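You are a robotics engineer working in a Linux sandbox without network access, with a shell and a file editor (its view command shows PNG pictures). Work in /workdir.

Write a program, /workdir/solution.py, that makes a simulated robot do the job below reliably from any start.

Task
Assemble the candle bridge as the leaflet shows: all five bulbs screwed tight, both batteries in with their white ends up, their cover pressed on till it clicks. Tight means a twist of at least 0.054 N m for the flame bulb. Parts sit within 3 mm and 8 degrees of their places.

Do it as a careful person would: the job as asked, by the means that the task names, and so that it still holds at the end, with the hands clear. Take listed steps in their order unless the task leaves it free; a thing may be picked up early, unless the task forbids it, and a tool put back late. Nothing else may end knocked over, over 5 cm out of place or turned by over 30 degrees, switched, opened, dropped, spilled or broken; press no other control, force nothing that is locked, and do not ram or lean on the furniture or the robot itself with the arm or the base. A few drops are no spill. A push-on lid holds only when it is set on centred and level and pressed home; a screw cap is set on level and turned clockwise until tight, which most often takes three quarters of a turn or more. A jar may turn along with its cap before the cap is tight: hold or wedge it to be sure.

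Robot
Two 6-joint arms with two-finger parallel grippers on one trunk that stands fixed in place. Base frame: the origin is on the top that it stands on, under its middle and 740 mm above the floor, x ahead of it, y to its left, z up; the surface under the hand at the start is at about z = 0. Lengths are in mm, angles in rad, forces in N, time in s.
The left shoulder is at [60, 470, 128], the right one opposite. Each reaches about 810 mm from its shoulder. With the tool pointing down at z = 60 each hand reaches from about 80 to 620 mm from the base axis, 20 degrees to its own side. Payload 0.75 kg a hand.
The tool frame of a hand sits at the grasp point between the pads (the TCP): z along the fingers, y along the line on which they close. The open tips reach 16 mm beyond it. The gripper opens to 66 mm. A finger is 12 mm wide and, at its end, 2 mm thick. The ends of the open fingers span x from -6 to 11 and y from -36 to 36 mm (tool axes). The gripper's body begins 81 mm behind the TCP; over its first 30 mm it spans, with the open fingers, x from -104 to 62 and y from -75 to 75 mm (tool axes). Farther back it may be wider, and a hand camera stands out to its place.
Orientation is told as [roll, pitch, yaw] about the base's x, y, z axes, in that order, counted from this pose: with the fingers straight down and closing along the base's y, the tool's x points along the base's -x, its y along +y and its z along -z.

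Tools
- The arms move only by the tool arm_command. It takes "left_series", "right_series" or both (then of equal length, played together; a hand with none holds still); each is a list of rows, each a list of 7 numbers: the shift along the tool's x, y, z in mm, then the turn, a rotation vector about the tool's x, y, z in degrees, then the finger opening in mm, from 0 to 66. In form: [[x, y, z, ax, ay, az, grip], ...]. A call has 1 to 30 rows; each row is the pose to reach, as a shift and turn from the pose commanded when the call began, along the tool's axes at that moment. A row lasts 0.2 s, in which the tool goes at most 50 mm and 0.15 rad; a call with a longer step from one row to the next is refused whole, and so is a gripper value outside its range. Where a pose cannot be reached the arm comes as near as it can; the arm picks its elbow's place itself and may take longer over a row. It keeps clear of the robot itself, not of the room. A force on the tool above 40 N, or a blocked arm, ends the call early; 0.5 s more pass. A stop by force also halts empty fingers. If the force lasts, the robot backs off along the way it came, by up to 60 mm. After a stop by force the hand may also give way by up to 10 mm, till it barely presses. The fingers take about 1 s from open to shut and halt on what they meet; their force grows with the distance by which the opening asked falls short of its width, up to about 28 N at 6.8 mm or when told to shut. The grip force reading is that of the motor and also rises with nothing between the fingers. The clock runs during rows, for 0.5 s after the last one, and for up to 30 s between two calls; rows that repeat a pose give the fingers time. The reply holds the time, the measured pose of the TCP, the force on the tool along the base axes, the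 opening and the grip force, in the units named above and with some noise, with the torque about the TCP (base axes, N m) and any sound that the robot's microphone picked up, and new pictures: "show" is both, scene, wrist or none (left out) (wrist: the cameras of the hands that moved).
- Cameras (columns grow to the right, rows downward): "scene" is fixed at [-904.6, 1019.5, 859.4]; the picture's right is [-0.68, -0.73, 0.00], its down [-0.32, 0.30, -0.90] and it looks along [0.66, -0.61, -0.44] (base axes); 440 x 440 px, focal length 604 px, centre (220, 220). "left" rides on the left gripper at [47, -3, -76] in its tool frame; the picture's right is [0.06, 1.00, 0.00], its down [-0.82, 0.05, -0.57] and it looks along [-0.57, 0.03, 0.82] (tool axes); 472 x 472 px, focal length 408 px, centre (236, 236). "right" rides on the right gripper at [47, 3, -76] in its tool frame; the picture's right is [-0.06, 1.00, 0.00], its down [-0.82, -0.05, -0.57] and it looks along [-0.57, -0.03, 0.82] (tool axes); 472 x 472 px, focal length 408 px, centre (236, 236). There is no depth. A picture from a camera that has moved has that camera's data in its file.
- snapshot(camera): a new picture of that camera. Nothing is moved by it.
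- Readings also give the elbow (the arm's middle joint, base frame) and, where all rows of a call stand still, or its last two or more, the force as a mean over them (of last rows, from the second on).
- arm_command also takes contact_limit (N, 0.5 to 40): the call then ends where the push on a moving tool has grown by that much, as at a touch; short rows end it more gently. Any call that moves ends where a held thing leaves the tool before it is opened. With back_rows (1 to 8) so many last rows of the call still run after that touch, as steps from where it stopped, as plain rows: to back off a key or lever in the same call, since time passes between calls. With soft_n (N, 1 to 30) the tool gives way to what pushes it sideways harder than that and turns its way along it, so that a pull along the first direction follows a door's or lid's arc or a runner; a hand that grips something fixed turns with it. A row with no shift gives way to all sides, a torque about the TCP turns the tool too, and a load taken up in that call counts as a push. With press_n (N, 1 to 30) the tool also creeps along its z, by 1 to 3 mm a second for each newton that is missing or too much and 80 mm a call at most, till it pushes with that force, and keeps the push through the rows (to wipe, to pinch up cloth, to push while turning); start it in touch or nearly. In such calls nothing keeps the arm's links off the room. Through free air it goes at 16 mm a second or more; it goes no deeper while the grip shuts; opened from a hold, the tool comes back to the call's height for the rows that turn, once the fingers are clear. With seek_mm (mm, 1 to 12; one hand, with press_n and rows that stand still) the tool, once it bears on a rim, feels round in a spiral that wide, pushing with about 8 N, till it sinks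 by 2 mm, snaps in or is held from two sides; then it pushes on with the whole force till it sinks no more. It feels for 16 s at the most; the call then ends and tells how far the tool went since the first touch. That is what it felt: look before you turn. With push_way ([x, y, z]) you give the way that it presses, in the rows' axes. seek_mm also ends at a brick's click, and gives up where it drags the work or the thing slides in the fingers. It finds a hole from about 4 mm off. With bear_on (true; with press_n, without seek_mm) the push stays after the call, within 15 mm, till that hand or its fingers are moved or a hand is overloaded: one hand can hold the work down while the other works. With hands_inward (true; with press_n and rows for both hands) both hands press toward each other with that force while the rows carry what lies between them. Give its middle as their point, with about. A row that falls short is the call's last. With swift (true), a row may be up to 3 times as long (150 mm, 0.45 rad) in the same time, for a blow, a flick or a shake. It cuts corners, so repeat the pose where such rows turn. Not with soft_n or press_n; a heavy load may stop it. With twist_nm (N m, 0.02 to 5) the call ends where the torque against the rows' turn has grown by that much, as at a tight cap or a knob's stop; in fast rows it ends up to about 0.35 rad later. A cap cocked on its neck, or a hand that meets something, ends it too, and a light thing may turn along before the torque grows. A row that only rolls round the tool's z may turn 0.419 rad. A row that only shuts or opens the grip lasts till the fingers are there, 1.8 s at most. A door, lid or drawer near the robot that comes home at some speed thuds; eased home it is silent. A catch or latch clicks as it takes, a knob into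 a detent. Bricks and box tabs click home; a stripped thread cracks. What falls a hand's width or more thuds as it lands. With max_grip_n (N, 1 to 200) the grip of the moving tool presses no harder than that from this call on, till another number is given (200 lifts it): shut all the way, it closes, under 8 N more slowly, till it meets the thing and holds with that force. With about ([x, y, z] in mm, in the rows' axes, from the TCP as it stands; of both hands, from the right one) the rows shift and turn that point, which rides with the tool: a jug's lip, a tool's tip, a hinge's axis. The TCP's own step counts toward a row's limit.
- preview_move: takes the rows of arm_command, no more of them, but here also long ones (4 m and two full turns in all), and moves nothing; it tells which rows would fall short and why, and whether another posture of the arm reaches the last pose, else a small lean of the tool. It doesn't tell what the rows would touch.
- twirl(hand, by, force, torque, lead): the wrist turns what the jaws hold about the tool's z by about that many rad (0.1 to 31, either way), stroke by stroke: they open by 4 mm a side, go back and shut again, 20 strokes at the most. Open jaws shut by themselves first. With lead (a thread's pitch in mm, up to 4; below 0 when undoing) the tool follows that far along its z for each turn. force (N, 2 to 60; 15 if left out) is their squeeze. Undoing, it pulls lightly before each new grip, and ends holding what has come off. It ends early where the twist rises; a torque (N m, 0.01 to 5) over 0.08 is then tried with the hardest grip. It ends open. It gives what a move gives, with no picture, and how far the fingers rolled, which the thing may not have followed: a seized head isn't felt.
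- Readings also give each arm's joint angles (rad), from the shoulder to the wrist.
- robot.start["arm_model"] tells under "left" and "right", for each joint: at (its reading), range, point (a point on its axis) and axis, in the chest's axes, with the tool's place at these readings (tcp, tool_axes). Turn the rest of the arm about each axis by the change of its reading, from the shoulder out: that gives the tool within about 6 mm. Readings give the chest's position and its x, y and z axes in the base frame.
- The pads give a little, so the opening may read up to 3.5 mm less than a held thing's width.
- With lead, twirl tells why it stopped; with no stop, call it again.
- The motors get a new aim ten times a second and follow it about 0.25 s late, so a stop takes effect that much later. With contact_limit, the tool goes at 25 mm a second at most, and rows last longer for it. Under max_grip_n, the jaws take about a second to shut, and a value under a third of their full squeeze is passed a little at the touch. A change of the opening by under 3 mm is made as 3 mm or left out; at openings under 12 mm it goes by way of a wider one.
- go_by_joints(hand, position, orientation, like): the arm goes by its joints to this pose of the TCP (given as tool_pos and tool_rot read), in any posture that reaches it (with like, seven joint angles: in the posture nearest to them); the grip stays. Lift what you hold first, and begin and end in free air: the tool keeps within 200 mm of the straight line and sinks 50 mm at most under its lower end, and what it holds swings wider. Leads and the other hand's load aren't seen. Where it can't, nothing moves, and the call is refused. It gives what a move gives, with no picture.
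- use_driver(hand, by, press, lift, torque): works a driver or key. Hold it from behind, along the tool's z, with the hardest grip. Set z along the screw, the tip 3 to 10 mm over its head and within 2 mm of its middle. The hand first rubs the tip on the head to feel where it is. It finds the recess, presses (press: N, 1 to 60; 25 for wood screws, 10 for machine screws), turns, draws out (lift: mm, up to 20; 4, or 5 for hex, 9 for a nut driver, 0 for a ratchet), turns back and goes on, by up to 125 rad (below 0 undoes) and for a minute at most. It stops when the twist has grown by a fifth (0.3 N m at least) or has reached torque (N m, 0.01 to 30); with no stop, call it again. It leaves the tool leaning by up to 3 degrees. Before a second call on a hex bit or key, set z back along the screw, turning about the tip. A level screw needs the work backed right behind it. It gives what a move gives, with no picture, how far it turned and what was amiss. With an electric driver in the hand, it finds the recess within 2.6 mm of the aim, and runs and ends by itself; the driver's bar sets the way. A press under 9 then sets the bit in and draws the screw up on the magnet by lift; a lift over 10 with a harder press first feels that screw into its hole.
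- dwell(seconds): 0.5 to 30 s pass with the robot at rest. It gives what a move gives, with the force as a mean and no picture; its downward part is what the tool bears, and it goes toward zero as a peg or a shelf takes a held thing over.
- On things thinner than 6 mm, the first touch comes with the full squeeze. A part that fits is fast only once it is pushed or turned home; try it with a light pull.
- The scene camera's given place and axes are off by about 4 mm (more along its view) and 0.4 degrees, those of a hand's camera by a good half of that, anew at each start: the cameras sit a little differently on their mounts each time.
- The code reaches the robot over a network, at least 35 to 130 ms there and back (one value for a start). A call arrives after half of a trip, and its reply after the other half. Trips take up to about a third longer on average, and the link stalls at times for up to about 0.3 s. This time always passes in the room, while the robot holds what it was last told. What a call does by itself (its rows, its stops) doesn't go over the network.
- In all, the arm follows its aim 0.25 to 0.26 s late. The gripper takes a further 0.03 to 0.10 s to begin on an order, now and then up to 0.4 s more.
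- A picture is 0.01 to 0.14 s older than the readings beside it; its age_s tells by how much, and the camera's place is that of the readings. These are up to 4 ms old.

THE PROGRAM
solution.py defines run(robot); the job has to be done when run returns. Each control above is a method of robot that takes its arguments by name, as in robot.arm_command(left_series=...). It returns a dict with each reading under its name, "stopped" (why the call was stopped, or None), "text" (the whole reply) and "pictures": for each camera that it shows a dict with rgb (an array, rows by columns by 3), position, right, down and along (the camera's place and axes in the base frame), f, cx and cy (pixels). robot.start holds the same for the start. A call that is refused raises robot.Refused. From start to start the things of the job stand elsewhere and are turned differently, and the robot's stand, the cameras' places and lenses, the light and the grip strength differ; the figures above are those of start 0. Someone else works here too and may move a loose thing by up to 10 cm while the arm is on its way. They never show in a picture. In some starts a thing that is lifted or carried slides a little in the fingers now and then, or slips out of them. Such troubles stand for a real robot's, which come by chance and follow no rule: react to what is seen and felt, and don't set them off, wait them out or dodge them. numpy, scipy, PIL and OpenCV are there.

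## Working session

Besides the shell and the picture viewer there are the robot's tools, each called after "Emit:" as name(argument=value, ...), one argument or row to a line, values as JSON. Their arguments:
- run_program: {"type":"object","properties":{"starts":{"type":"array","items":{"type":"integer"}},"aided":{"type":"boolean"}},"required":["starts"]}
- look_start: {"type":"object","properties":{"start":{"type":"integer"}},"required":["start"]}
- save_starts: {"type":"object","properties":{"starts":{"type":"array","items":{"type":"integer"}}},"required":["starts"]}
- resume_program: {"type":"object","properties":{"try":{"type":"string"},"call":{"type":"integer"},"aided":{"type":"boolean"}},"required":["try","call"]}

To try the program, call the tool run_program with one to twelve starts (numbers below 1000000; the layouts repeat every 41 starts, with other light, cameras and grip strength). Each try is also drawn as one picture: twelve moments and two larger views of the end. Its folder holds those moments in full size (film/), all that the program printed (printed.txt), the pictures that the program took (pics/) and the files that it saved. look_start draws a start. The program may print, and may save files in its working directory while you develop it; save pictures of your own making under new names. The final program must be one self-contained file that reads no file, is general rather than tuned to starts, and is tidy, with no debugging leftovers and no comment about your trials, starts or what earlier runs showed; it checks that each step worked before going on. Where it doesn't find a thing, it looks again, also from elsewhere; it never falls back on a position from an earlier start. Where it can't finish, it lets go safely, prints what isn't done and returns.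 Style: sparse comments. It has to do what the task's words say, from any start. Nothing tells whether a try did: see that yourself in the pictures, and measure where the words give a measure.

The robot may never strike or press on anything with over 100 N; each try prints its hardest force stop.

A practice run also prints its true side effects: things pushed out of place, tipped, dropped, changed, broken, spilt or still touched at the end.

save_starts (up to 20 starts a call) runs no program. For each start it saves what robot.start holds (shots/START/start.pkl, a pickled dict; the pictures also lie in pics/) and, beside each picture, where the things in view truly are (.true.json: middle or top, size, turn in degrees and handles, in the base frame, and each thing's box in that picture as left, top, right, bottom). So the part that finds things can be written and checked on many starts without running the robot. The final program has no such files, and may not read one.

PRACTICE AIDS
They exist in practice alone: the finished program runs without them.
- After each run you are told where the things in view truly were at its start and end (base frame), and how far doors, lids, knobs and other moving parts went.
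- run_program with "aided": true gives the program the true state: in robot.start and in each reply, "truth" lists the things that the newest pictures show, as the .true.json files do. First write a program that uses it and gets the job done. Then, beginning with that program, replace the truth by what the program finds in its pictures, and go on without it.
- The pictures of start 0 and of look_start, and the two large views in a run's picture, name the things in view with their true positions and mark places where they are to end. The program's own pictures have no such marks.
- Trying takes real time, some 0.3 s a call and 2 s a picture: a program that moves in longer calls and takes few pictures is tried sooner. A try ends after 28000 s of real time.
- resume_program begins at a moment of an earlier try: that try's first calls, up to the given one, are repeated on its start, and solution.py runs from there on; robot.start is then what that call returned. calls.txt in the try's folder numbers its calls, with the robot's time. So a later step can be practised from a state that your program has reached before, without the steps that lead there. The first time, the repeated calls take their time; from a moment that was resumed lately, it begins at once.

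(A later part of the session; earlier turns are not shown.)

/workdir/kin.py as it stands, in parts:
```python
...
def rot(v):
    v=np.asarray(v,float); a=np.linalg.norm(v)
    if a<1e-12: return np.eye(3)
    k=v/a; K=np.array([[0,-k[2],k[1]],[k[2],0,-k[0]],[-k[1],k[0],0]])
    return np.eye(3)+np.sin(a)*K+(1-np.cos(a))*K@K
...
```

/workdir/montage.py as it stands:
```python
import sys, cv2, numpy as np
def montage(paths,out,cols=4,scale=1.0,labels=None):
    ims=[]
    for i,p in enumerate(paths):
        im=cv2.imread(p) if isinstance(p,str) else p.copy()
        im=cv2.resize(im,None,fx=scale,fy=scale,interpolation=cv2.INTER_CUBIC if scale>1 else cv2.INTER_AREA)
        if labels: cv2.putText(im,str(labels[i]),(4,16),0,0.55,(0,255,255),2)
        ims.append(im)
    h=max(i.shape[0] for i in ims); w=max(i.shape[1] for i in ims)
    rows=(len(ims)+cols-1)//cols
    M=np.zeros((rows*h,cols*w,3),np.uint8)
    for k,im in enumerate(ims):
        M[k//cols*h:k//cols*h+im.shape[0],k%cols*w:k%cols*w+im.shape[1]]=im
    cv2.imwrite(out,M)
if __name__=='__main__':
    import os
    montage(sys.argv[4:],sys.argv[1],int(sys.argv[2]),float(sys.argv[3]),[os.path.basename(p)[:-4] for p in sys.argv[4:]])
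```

```bash
cd /workdir; head -20 runs/006_start0/printed.txt; python3 -c "
from montage import *
import glob,cv2
fs=sorted(glob.glob('runs/006_start0/pics/*.png'))
fs=[f for f in fs if '000_' not in f][::3]
montage([cv2.rotate(cv2.imread(f),cv2.ROTATE_180) for f in fs],'v/a.png',4,1,[f[-13:] for f in fs])
"
```

```text
1  left [250. 300. 260.] err [ 2.1 -1.3  2.2] [ 0.11  0.52 -0.  ] F [8.8, -8.6, 5.9] g 65.9 0.1 None 2.8
2  right [153.14 -21.43 240.95] err [ 0.56 -2.87  0.65] [-0.56 -0.24 -0.14] F [-8.0, -24.4, -12.7] g 65.9 0.1 None 5.5
3  right [195.2  -67.31 194.98] err [-0.6   2.01 -5.68] [-1.14  0.24  0.05] F [3.3, 11.0, 3.0] g 65.9 0.2 None 7.9
4  right [179.61 -66.73 227.92] err [-0.71 -1.37 -1.42] [-0.87  0.24  0.09] F [-6.1, -20.8, -10.4] g 65.9 0.1 None 9.3
5  right [ 150.6  -169.28  202.46] err [ 0.4   0.28 -3.06] [-1.43  0.32 -0.11] F [4.7, 13.9, 5.6] g 65.9 0.0 None 11.3
6  right [ 163.04 -194.65  196.36] err [ 0.06 -0.15 -2.16] [-1.23  0.28 -0.47] F [4.4, 12.5, 5.3] g 65.9 0.0 None 12.8
7  right [ 169.54 -128.39  199.95] err [-1.64 -4.01  0.65] [-0.54  0.11 -0.04] F [-2.6, -13.2, -6.9] g 65.9 0.1 None 14.4
8  right [ 195.16 -112.8   177.64] err [-1.96 -4.2   1.36] [-0.37 -0.35 -0.13] F [-7.6, -13.1, -5.9] g 65.9 0.0 None 16.0
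9  right [ 204.93 -164.11  207.92] err [ 0.87  2.51 -4.42] [-1.41  0.44 -0.41] F [6.5, 13.5, 3.1] g 65.9 0.0 None 17.6
10  right [ 209.85 -102.52  244.46] err [-0.85 -1.58  1.24] [-0.35  0.08 -0.16] F [-5.9, -18.9, -9.9] g 65.9 0.0 None 19.2
11  right [ 207.92 -135.07  262.99] err [-0.92  3.97 -7.59] [-1.91  0.51 -0.03] F [7.2, 19.1, 8.6] g 65.9 0.1 None 20.6
12  right [ 216.3  -193.99  198.14] err [ 1.5  -0.41 -1.94] [-1.19  0.46 -0.01] F [9.3, 11.1, 5.0] g 65.9 0.1 None 22.2
13  right [ 228.94 -118.72  257.96] err [ 0.56 -3.08  0.94] [-0.45  0.19  0.06] F [-6.7, -16.0, -10.0] g 65.9 0.0 None 24.0
14  right [ 254.56 -144.5   241.49] err [-0.46  3.   -7.99] [-1.87  0.95  0.15] F [8.4, 17.2, 6.5] g 65.9 0.1 None 25.4
15  right [229.78 -45.5  196.76] err [-0.38 -1.8   0.24] [-0.22  0.12 -0.25] F [-8.5, -27.5, -9.8] g 65.9 0.1 None 27.2
16  right [ 292.46 -195.39  186.85] err [-0.46  0.49 -4.45] [-0.97  0.84  0.35] F [11.7, 10.8, 3.6] g 65.9 0.2 None 29.4
17  right [240.59 -67.07 266.69] err [-0.39 -1.03  0.31] [-0.34  0.2  -0.  ] F [-5.6, -27.7, -14.2] g 65.9 0.2 None 31.7
18  right [237.3  -24.77 205.18] err [-2.3  -0.13  4.22] [-0.15 -0.18  0.51] F [0.5, 4.7, 7.3] g 65.9 0.0 None 33.3
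19  right [246.72 -70.74 195.54] err [ -1.32   2.74 -12.44] [-2.42  0.2  -0.08] F [6.5, 22.7, 4.8] g 65.9 0.0 None 34.7
20  right [ 250. -300.  260.] err [ 1.4  1.9 -0.2] [-0.8   0.63  0.52] F [8.4, 9.2, 5.1] g 65.9 0.0 None 39.3
```

View /workdir/v/a.png

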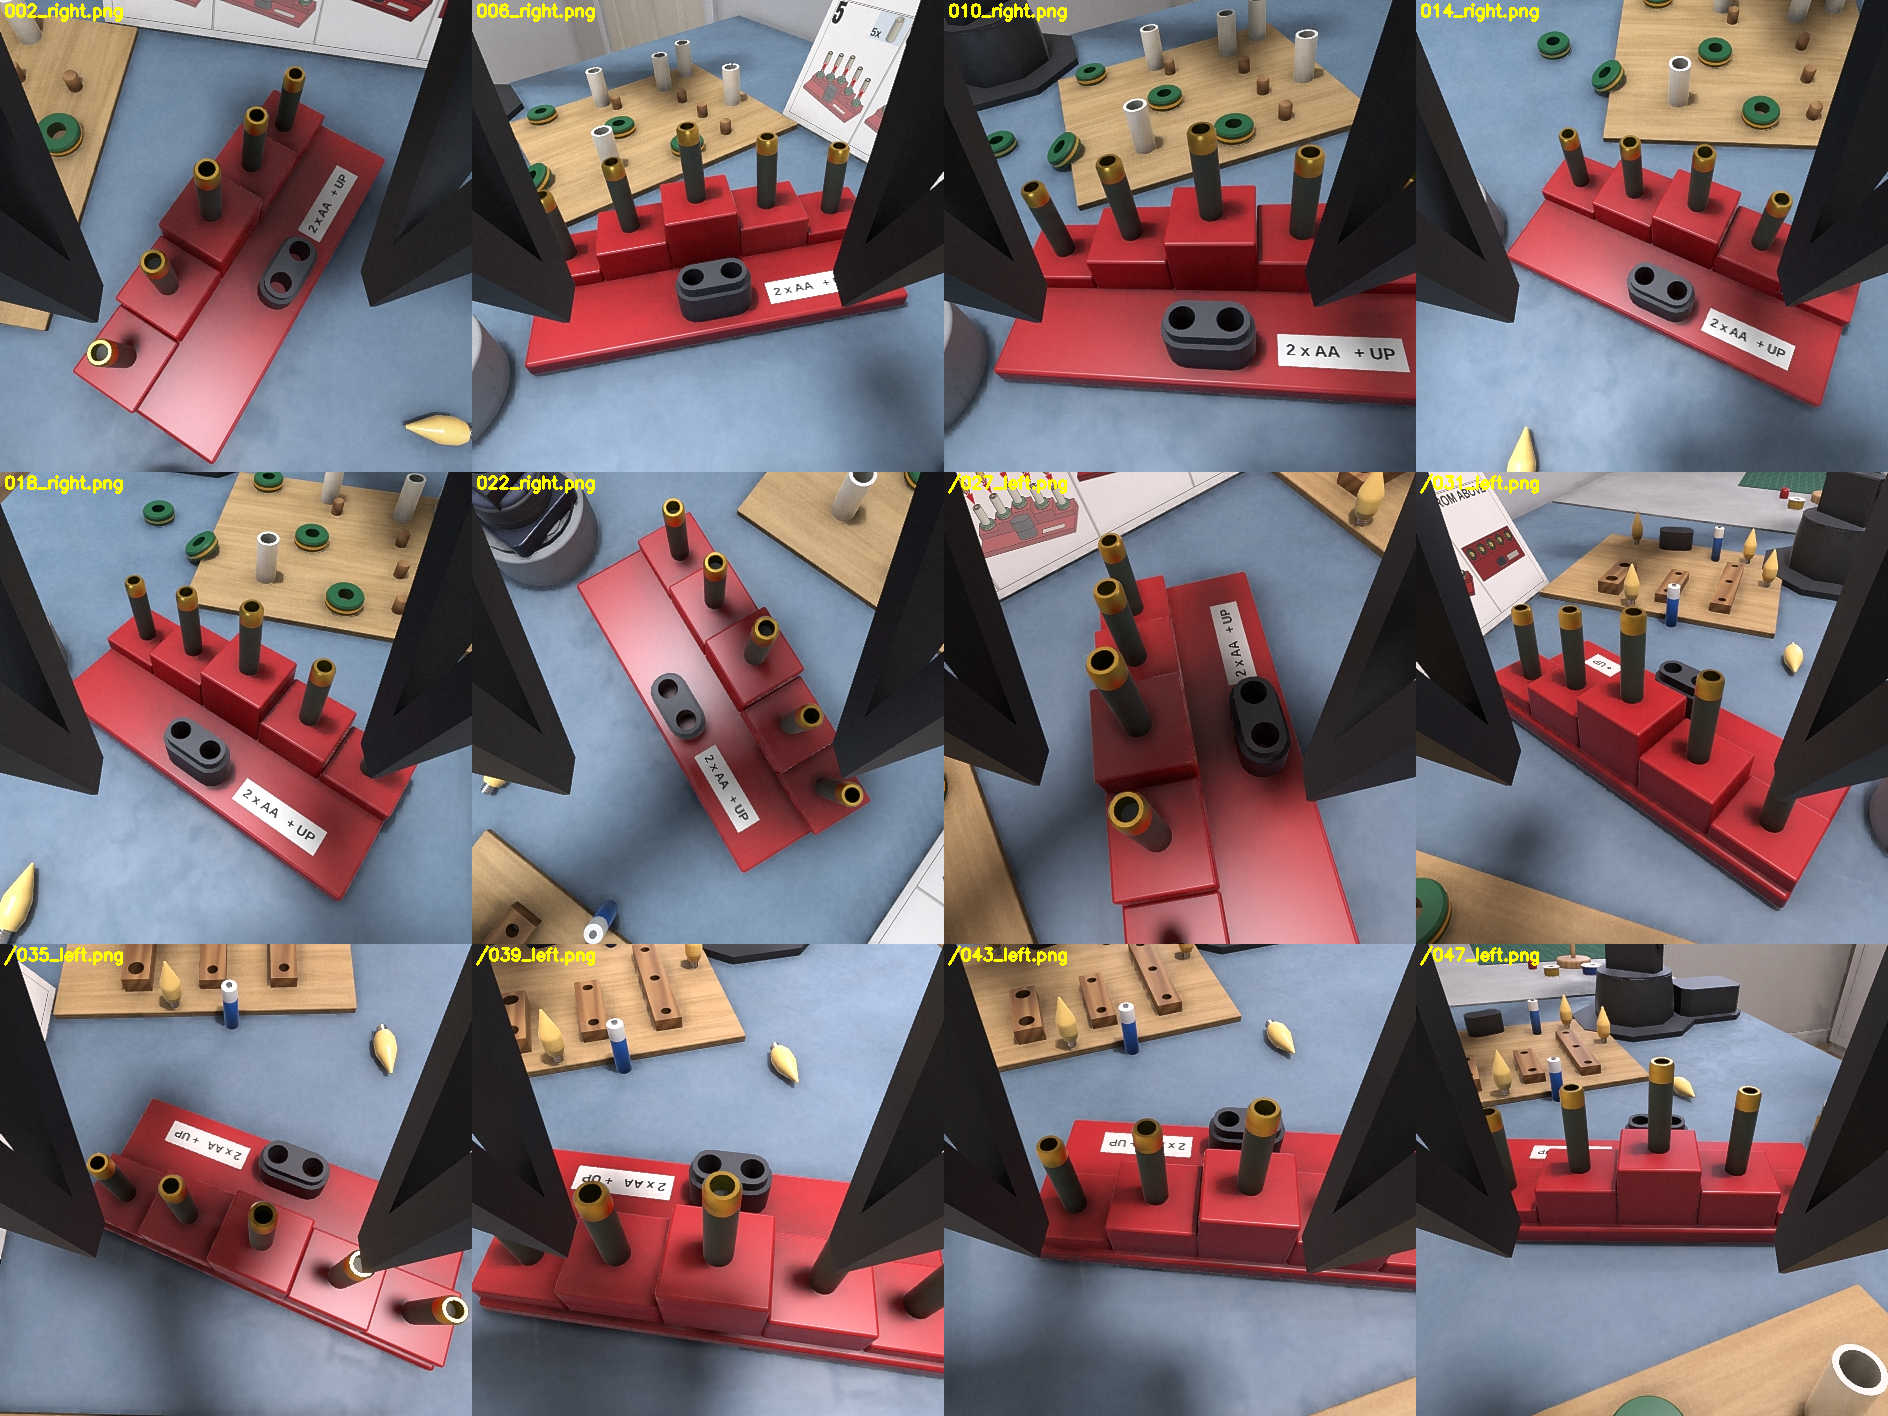

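```bash
cd /workdir; cat > vis0.py <<'E'
import numpy as np, cv2, pickle
from kin import *
np.set_printoptions(precision=2,suppress=True,linewidth=170)
def campose(c):
    R=np.array([c['right'],c['down'],c['along']]).T; u,_,vt=np.linalg.svd(R); return np.array(c['position'],float),u@vt
def proj(P,p,R,f=408.3,c=236.):
    X=(np.asarray(P)-p)@R; return X[...,:2]/X[...,2:]*f+c
def circ(c,r,n=24): a=np.linspace(0,2*np.pi,n+1); return np.array(c)+np.c_[r*np.cos(a),r*np.sin(a),0*a]
def box(x0,x1,y0,y1,z0,z1):
    L=[[(x0,y0,z),(x1,y0,z),(x1,y1,z),(x0,y1,z),(x0,y0,z)] for z in (z0,z1)]
    return [np.array(l,float) for l in L]+[np.array([(x,y,z0),(x,y,z1)],float) for x in (x0,x1) for y in (y0,y1)]
def wire():
    W=box(-140,140,-60,60,0,16)
    for k in range(-2,3):
        h=70-18*abs(k); W+=box(56*k-27.5,56*k+27.5,2,58,16,h)+[circ((56*k,30,h+58),7.5),circ((56*k,30,h),7.5)]
    W+=[circ((x,-32,44),7.5) for x in (-12.5,12.5)]
    return W
def draw(im,W,p,R,s=1,col=(0,255,0)):
    for w in W:
        u=proj(w,p,R); cv2.polylines(im,[np.int32((u*s-0.5)*16)],False,col,1,cv2.LINE_AA,4)
E
python3 -c "
from vis0 import *
from montage import montage
L=pickle.load(open('runs/006_start0/log.pkl','rb'))
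Rb=rot([0,0,np.radians(-23)]); W=[w@Rb.T+[213,-21,0] for w in wire()]
ims=[]
for i in [2,8,14,17,22,28,31,37]:
    o=L[i]; c=o['pictures'][o['hand']]; im=c['rgb'][:,:,::-1].copy(); draw(im,W,*campose(c)); ims.append(im)
montage(ims,'v/a.png',4)
"
```

```text
(no output)
```

View /workdir/v/a.png

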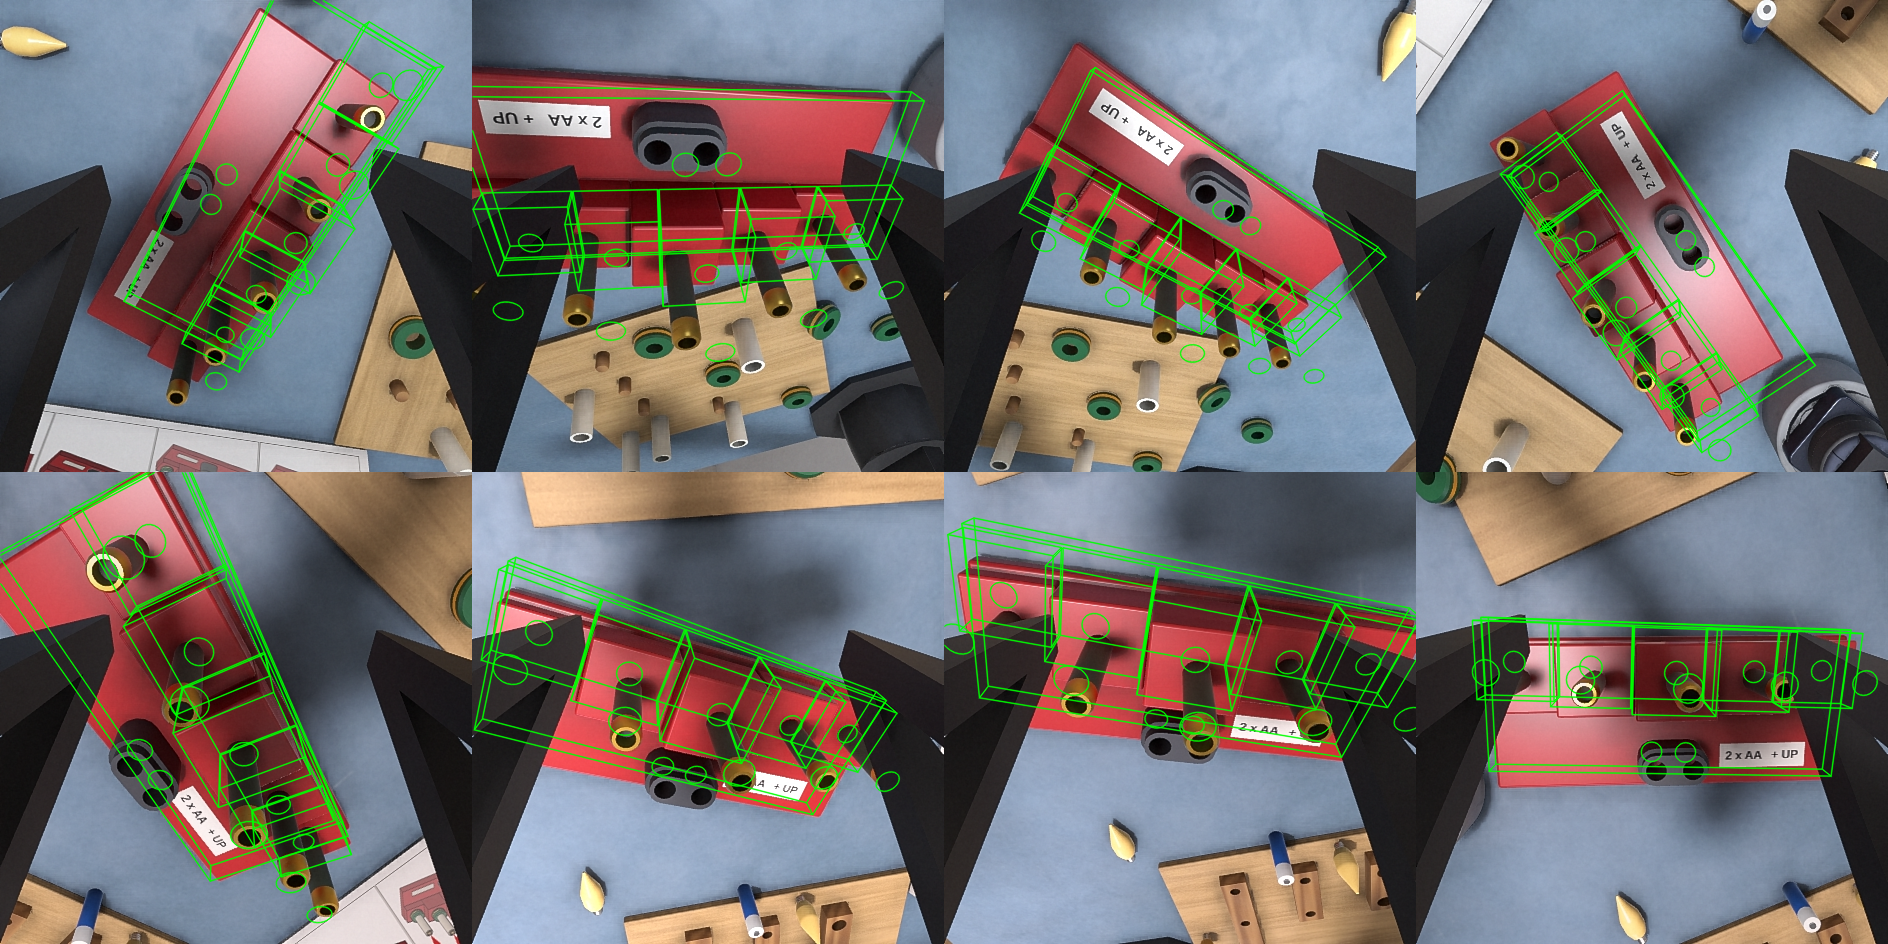

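```bash
cd /workdir; python3 -c "
from vis0 import *
from montage import montage
L=pickle.load(open('runs/006_start0/log.pkl','rb'))
ims=[]
for i in [8,37]:
    o=L[i]; c=o['pictures'][o['hand']]; im=c['rgb'][::-1,::-1,::-1].copy(); 
    im=(255*(im/255.)**0.7).astype(np.uint8)
    ims.append(im[100:400])
o=L[25]; ims.append((255*(o['pictures']['left']['rgb'][::-1,::-1,::-1]/255.)**0.7).astype(np.uint8)[150:450])
o=L[34]; ims.append((255*(o['pictures']['left']['rgb'][::-1,::-1,::-1]/255.)**0.7).astype(np.uint8)[100:400])
montage(ims,'v/a.png',2,2)
"
```

```text
(no output)
```

View /workdir/v/a.png

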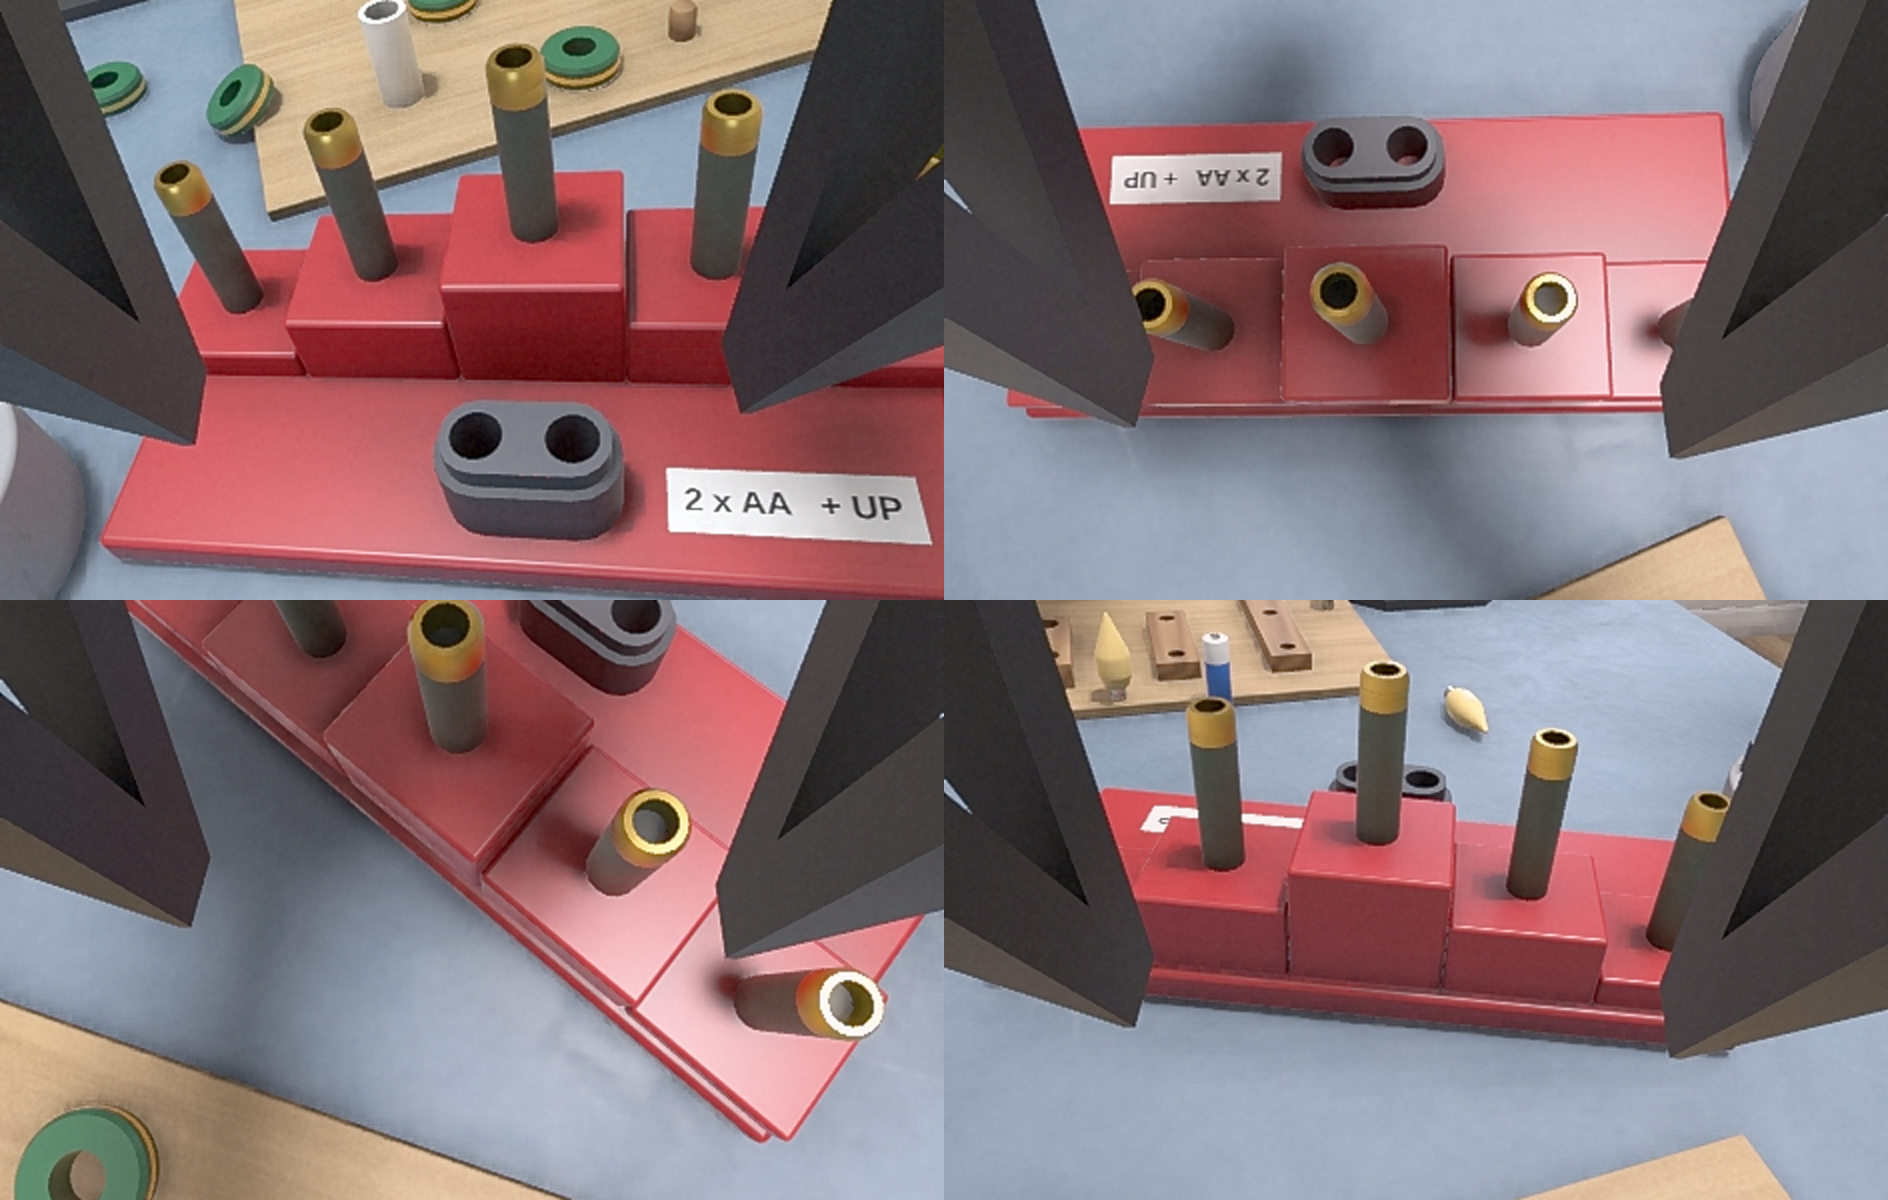

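```bash
cd /workdir; cat > ba0.py <<'E'
from vis0 import *
from scipy.optimize import least_squares
L=pickle.load(open('runs/006_start0/log.pkl','rb'))
P0=dict(pitch=55,py=30,dh=18,h0=70,sw=27,sf=2,sb=58,bz=16,wx=12.5,wy=-32,wz=44,l0=40,l1=110,ly0=-45,ly1=-22,bx=140,by0=-60,by1=60)
names=list(P0)
def pts(m):
    post=lambda k:(m['pitch']*k,m['py'],128-m['dh']*abs(k))
    st=lambda k,sx,b,top=1:(m['pitch']*k+sx*m['sw'],m['sb'] if b else m['sf'],m['h0']-m['dh']*abs(k) if top else m['bz'])
    well=lambda s:(s*m['wx'],m['wy'],m['wz'])
    lab=lambda i,j:(m['l%d'%i],m['ly%d'%j],m['bz'])
    base=lambda s,j:(s*m['bx'],m['by%d'%j],m['bz'])
    return {8:((0,0,100),[(post(-2),173,174),(post(-1),326,124),(post(0),514,57),(post(1),733,103),(base(-1,0),102,541),(st(0,-1,1),459,175),(st(0,1,1),623,171),(st(0,-1,0),441,287),(st(0,1,0),626,287),(st(0,-1,0,0),459,378),(st(0,1,0,0),627,381),(st(-1,-1,1),312,216),(st(-1,-1,0),286,320),(st(-1,-1,0,0),305,376),(well(-1),475,435),(well(1),572,438),(lab(0,1),667,468),(lab(1,1),917,477),(lab(1,0),931,544),(lab(0,0),669,532)]),
    37:((944,0,100),[(post(1),1152,302),(post(0),1338,290),(post(-1),1550,298),(well(1),1332,147),(well(-1),1408,145),(lab(1,0),1112,156),(lab(0,0),1281,152),(lab(0,1),1281,200),(lab(1,1),1109,205),(base(-1,0),1723,113),(st(0,1,0),1285,248),(st(0,-1,0),1448,245),(st(0,-1,1),1451,401),(st(0,1,1),1282,401),(st(-1,-1,0),1606,253),(st(-1,-1,1),1612,399),(st(2,1,1),1007,405),(base(1,1),1028,414)]),
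    25:((0,600,150),[(post(0),444,622),(post(-1),655,821),(post(-2),849,1000),(st(0,1,1),324,738),(st(0,-1,1),477,862),(st(0,-1,0),594,720),(st(-1,-1,1),627,1007),(st(-2,-1,1),789,1141),(base(-1,1),765,1140)]),
    34:((944,600,100),[(post(1),1209,706),(post(0),1384,669),(post(-1),1555,738),(post(-2),1712,801),(st(0,1,1),1288,876),(st(0,-1,1),1455,885),(st(0,1,0),1314,792),(st(0,-1,0),1454,802),(base(1,0),1105,789)])}
Rb=rot([0,0,np.radians(-23)]); tb=np.array([213,-21,0])
def res(x):
    m=dict(zip(names,x)); r=[]; k=len(names)
    for i,((ox,oy,r0),l) in pts(m).items():
        p,R=campose(L[i]['pictures'][L[i]['hand']]); p=p+x[k:k+3]; R=rot(x[k+3:k+6])@R; k+=6
        uv=np.array([[472-(a[1]-ox)/2,472-((a[2]-oy)/2+r0)] for a in l])
        r+=list((proj(np.array([a[0] for a in l])@Rb.T+tb,p,R)-uv).ravel())
    return np.r_[r,(m['bx']-139.5)*10,(m['by0']+59.5)*10,(m['bz']-16)*0.1,x[len(names):]*np.tile([0.01]*3+[0]*3,4)]
s=least_squares(res,np.r_[list(P0.values()),np.zeros(24)])
print({n:round(v,1) for n,v in zip(names,s.x.tolist())},np.sqrt(np.mean(s.fun**2)))
print(s.x[len(names):].reshape(4,6)*[1,1,1,57.3,57.3,57.3])
E
python3 ba0.py
```

```text
{'pitch': 56.5, 'py': 29.5, 'dh': 18.5, 'h0': 64.2, 'sw': 27.7, 'sf': 4.5, 'sb': 55.6, 'bz': 14.4, 'wx': 13.7, 'wy': -37.0, 'wz': 49.3, 'l0': 40.5, 'l1': 112.0, 'ly0': -47.5, 'ly1': -27.0, 'bx': 139.5, 'by0': -59.5, 'by1': 58.3} 0.768371653796336
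[[-6.06 -0.67  0.36  2.15  0.27  2.91]
 [-0.47 -0.29  5.54  1.89 -0.76 -2.33]
 [-1.37  2.54  4.13  1.24 -1.21 -2.96]
 [ 4.87  4.96  2.58  1.88 -1.8  -4.14]]
```

```bash
cd /workdir; cat > hull.py <<'E'
import numpy as np, cv2
from kin import *
F,C,N=408.3,236.,472
def ring(r,z,x=0,y=0,n=40):
    a=np.arange(n)*2*np.pi/n; return np.c_[x+r*np.cos(a),y+r*np.sin(a),np.full(n,z)]
def lathe(prof,x=0,y=0): return np.vstack([ring(r,z,x,y) for r,z in prof])
SPH=np.array([(np.cos(a)*np.cos(e),np.sin(a)*np.cos(e),np.sin(e)) for a in np.linspace(0,np.pi/2,4) for e in np.linspace(0,np.pi/2,4)])
def block(lo,hi,r):
    c=(np.array(lo)+hi)/2; h=(np.array(hi)-lo)/2-r
    return np.vstack([c+np.array([a,b,d])*(h+r*SPH) for a in(-1,1) for b in(-1,1) for d in(-1,1)])
def stadium(hx,r,zs,y=0): return np.vstack([ring(r,z,s*(hx-r),y) for z in zs for s in(-1,1)])
def project(X): return X[...,:2]/X[...,2:]*F+C-0.5
def outline(solids,R,t,step=5,mask=None):
    "solids: list of (pts,mat) in painting order"
    lab=np.zeros((N,N),np.uint8); hulls=[]
    for k,(P,mat) in enumerate(solids):
        X=P@R.T+t
        if X[:,2].min()<15: continue
        uv=project(X)
        if (uv.max(0)<0).any() or (uv.min(0)>N).any(): continue
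        i=cv2.convexHull(uv.astype(np.float32),returnPoints=False).ravel()
        cv2.fillConvexPoly(lab,np.int32(np.round(uv[i]*16)),k+1,8,4); hulls.append((k,i,uv,X[:,2]))
    if mask is not None: lab[mask]=255
    out=[]
    for k,i,uv,z in hulls:
        j=np.roll(i,-1); d=uv[j]-uv[i]; l=np.linalg.norm(d,axis=1); s=np.r_[0,np.cumsum(l)]
        a=np.arange(step/2,s[-1],step); e=np.searchsorted(s,a)-1; f=(a-s[e])/l[e]
        u=uv[i[e]]+d[e]*f[:,None]; n=np.c_[d[e,1],-d[e,0]]/l[e,None]
        f=f/z[j[e]]/(f/z[j[e]]+(1-f)/z[i[e]])
        ok=(u>6).all(1)&(u<N-7).all(1)
        u,n,e,f=u[ok],n[ok],e[ok],f[ok]
        at=lambda w:lab[tuple(np.int32(np.round(u+w*n)).T[::-1])]
        a,b=at(-1.5),at(2)
        ok=(a==k+1)&(b<k+1)&(at(-4)!=255)&(at(5)!=255)
        out.append(np.c_[np.full(len(u),k),i[e],j[e],f,u,n,b.astype(int)-1][ok])
    return (np.vstack(out) if out else np.zeros((0,9))),lab
def points(solids,S):
    off=np.r_[0,np.cumsum([len(s[0]) for s in solids])]; A=np.vstack([s[0] for s in solids])
    k=S[:,0].astype(int); f=S[:,3:4]
    return A[off[k]+S[:,1].astype(int)]*(1-f)+A[off[k]+S[:,2].astype(int)]*f
def profiles(im,u,n,rng,h=0.5):
    ts=np.arange(-rng,rng+h/2,h); tg=n[:,::-1]*[1,-1]; acc=0
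    for w in(-1.2,0,1.2):
        g=(u[:,None]+n[:,None]*ts[:,None]+w*tg[:,None]).astype(np.float32)
        acc=acc+cv2.remap(im,g[...,0],g[...,1],cv2.INTER_LINEAR,borderMode=cv2.BORDER_REPLICATE)
    return ts,acc/3
def bridge(m,eye):
    py=m['py']
    S=[(block((-m['bx'],m['by0'],m['b0']),(m['bx'],m['by1'],m['bz']),m['br']),'red')]
    S.append((np.array([(x,y,m['lz']) for x in(m['l0'],m['l1']) for y in(m['ly0'],m['ly1'])]),'white'))
    cols=[]
    for k in range(-2,3):
        x=m['pitch']*k; h=m['h0']-m['dh']*abs(k); top=m['top']-m['dh']*abs(k)
        cols.append(((x,py),[(block((x-m['sw'],m['sf'],m['bz']),(x+m['sw'],m['sb'],h),m['br']),'red'),
            (lathe([(m['pr'],h),(m['pr'],top-m['bl'])],x,py),'post'),
            (lathe([(m['pr2'],top-m['bl']),(m['pr2'],top-m['ch']),(m['pr3'],top)],x,py),'brass'),
            (ring(m['hr'],top,x,py),'hole')]))
    cols.append(((0,m['wy']),[(stadium(m['hx'],m['hy'],(m['bz'],m['hz']),m['wy']),'dark'),(stadium(m['lx'],m['ly'],(m['hz'],m['wz']),m['wy']),'dark')]+[(ring(m['wr'],m['wz'],s*m['wx'],m['wy']),'well') for s in(-1,1)]))
    return S,cols
def ordered(S,cols,eye):
    o=sorted(range(5),key=lambda k:-abs(cols[k][0][0]-eye[0]))
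    o=o+[5] if eye[1]<0 else [5]+o
    return S+[s for k in o for s in cols[k][1]]
E
cat > ba1.py <<'E'
from hull import *
from vis0 import campose
from montage import montage
import pickle,sys
np.set_printoptions(precision=2,suppress=True,linewidth=170)
L=pickle.load(open('runs/006_start0/log.pkl','rb'))
M=dict(pitch=56,py=30,dh=18,h0=64,top=128,sw=27.7,sf=4.5,sb=55.6,bz=14,lz=14.2,b0=0,br=2,wx=13.5,wy=-37,wz=49,l0=40.5,l1=112,ly0=-47.5,ly1=-27,bx=140,by0=-60,by1=60,pr=7.3,pr2=7.5,pr3=6.3,ch=2,bl=14,hr=4.8,hx=27.5,hy=15,hz=43,lx=25,ly=12.5,wr=7.6)
Rb=rot([0,0,np.radians(-23)]); tb=np.array([213,-21,0])
V=[]
fm={}
for h in('left','right'):
    g=np.max([o['pictures'][h]['rgb'].max(2) for o in L[1:] if h in o['pictures']],axis=0)
    fm[h]=cv2.dilate((cv2.GaussianBlur(g,(5,5),0)<100).astype(np.uint8),np.ones((9,9)))>0
for i,o in enumerate(L):
    h=o.get('hand')
    if h in o['pictures']:
        c=o['pictures'][h]; p,R=campose(c)
        p=p+([-6,0,0] if h=='right' else [0,2,4]); R=rot(np.radians([2.1,.3,2.9] if h=='right' else [1.7,-1.2,-3]))@R
        V.append(dict(i=i,h=h,im=c['rgb'].astype(np.float32),R=R.T@Rb,t=R.T@(tb-p)))
def solids(m,v): return ordered(*bridge(m,None),v['eye'])
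def measure(v,rng,m):
    v['eye']=-v['R'].T@v['t']; so=solids(m,v)
    S,lab=outline(so,v['R'],v['t'],4,fm[v['h']])
    mat=np.array([s[1] for s in so]+['bg']); a=mat[S[:,0].astype(int)]; b=mat[S[:,8].astype(int)]
    ok=a!=b; S,a,b=S[ok],a[ok],b[ok]
    ts,Pf=profiles(v['im'],S[:,4:6],S[:,6:8],rng+1)
    G=Pf[:,2:]-Pf[:,:-2]; ts=ts[1:-1]
    g=np.linalg.norm(G,axis=2)
    red=(a=='red')|((b=='red')&(a!='white'))
    gr=(G@np.array([1,-.6,-.4]))*np.where(a=='red',-1,1)[:,None]
    g=np.where(red[:,None],gr,g)
    sc=np.sqrt(np.maximum(g,0))*np.exp(-0.5*(ts/rng)**2)
    pk=np.zeros_like(g,bool); pk[:,1:-1]=(g[:,1:-1]>=g[:,2:])&(g[:,1:-1]>g[:,:-2])
    k=np.clip((sc*pk).argmax(1),1,len(ts)-2); r=np.arange(len(k))
    d=ts[k]+0.25*(g[r,k-1]-g[r,k+1])/np.minimum(g[r,k-1]-2*g[r,k]+g[r,k+1],-1e-3)
    ok=pk[r,k]&(g[r,k]>6)
    v['S']=S[ok]; v['u']=(S[:,4:6]+S[:,6:8]*d[:,None])[ok]; v['a']=a[ok]; v['b']=b[ok]
def resid(v,m,jac=False):
    X=points(solids(m,v),v['S'])@v['R'].T+v['t']; n=v['S'][:,6:8]
    r=((project(X)-v['u'])*n).sum(1)
    if not jac: return r
    g=np.c_[n,-(n*X[:,:2]).sum(1)/X[:,2]]*F/X[:,2:]
    return r,np.c_[g,np.cross(X,g)]
def upd(v,d): Q=rot(d[3:]); v['R']=Q@v['R']; v['t']=Q@v['t']+d[:3]
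if __name__=='__main__':
  for v in V:
    for rng in (16,14,12,8,6,4,3):
        measure(v,rng,M)
        for _ in range(4):
            r,J=resid(v,M,True); w=1/(1+(r/(rng/4))**2)
            upd(v,-np.linalg.solve(J.T@(J*w[:,None])+np.diag([.1]*3+[1e4]*3),J.T@(w*r)))
  free=[k for k in M if k not in('bx','by0','top')]
  for it in range(6):
    A=np.eye(len(free))*1.0; b=np.zeros(len(free)); keep=[]
    for v in V:
        measure(v,2.5,M); r,J=resid(v,M,True); w=1/(1+(r/0.5)**2)
        Jm=np.array([(resid(v,{**M,k:M[k]+.01})-r)/.01 for k in free]).T
        H=np.linalg.inv(J.T@(J*w[:,None])); B=J.T@(Jm*w[:,None]); gv=J.T@(w*r)
        A+=Jm.T@(Jm*w[:,None])-B.T@H@B; b+=Jm.T@(w*r)-B.T@H@gv; keep.append((H,B,gv)); v['q']=(len(r),np.median(abs(r)),np.mean(abs(r)<1))
    d=-np.linalg.solve(A,b)
    for k,x in zip(free,d): M[k]+=x
    for v,(H,B,gv) in zip(V,keep): upd(v,-H@(gv+B@d))
  print({k:round(float(x),2) for k,x in M.items()})
  print(np.array([v['q'] for v in V]).T)
  pickle.dump((M,[(v['i'],v['h'],v['R'],v['t']) for v in V]),open('ba1.pkl','wb'))
  ims=[]
  for v in [V[6],V[30]]:
    im=cv2.resize(v['im'][:,:,::-1].astype(np.uint8),None,fx=2,fy=2,interpolation=cv2.INTER_CUBIC); r=resid(v,M)
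    for u,e in zip(v['S'][:,4:6],r): cv2.circle(im,tuple(np.int32((u*2+.5)*16)),20,(0,255,0) if abs(e)<.7 else (255,0,255),-1,16,4)
    ims.append(im[100:750])
  montage(ims,'v/a.png',2)
E
time python3 ba1.py
```

```text
{'pitch': 56.1, 'py': 29.91, 'dh': 18.04, 'h0': 66.14, 'top': 128.0, 'sw': 27.83, 'sf': 3.71, 'sb': 55.96, 'bz': 15.81, 'lz': 16.14, 'b0': 1.85, 'br': 2.56, 'wx': 13.53, 'wy': -36.2, 'wz': 49.82, 'l0': 39.93, 'l1': 110.33, 'ly0': -46.4, 'ly1': -26.09, 'bx': 140.0, 'by0': -60.0, 'by1': 59.64, 'pr': 7.67, 'pr2': 7.8, 'pr3': 6.52, 'ch': 2.22, 'bl': 11.16, 'hr': 4.78, 'hx': 27.07, 'hy': 14.44, 'hz': 41.8, 'lx': 24.37, 'ly': 11.61, 'wr': 7.49}
[[604.   508.   473.   542.   538.   582.   624.   555.   539.   513.   539.   530.   534.   617.   279.   566.   592.   686.   582.   677.   583.   490.   696.
  443.   508.   487.   413.   518.   507.   394.   447.   398.   450.   398.   378.   540.  ]
 [  0.08   0.08   0.09   0.1    0.11   0.08   0.1    0.08   0.17   0.11   0.09   0.17   0.11   0.1    0.42   0.08   0.12   0.08   0.09   0.14   0.14   0.1    0.14
    0.1    0.12   0.1    0.09   0.16   0.11   0.13   0.09   0.12   0.13   0.12   0.12   0.11]
 [  0.97   0.99   0.97   0.99   0.99   0.98   0.98   0.98   0.98   0.87   0.99   0.84   0.89   0.98   0.67   0.97   0.97   0.98   0.97   0.96   0.96   0.99   0.97
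    0.98   0.95   0.98   0.99   0.99   0.98   0.89   0.98   0.98   0.97   0.98   0.96   0.97]]
real	0m17.480s
user	0m17.127s
sys	0m0.358s
```

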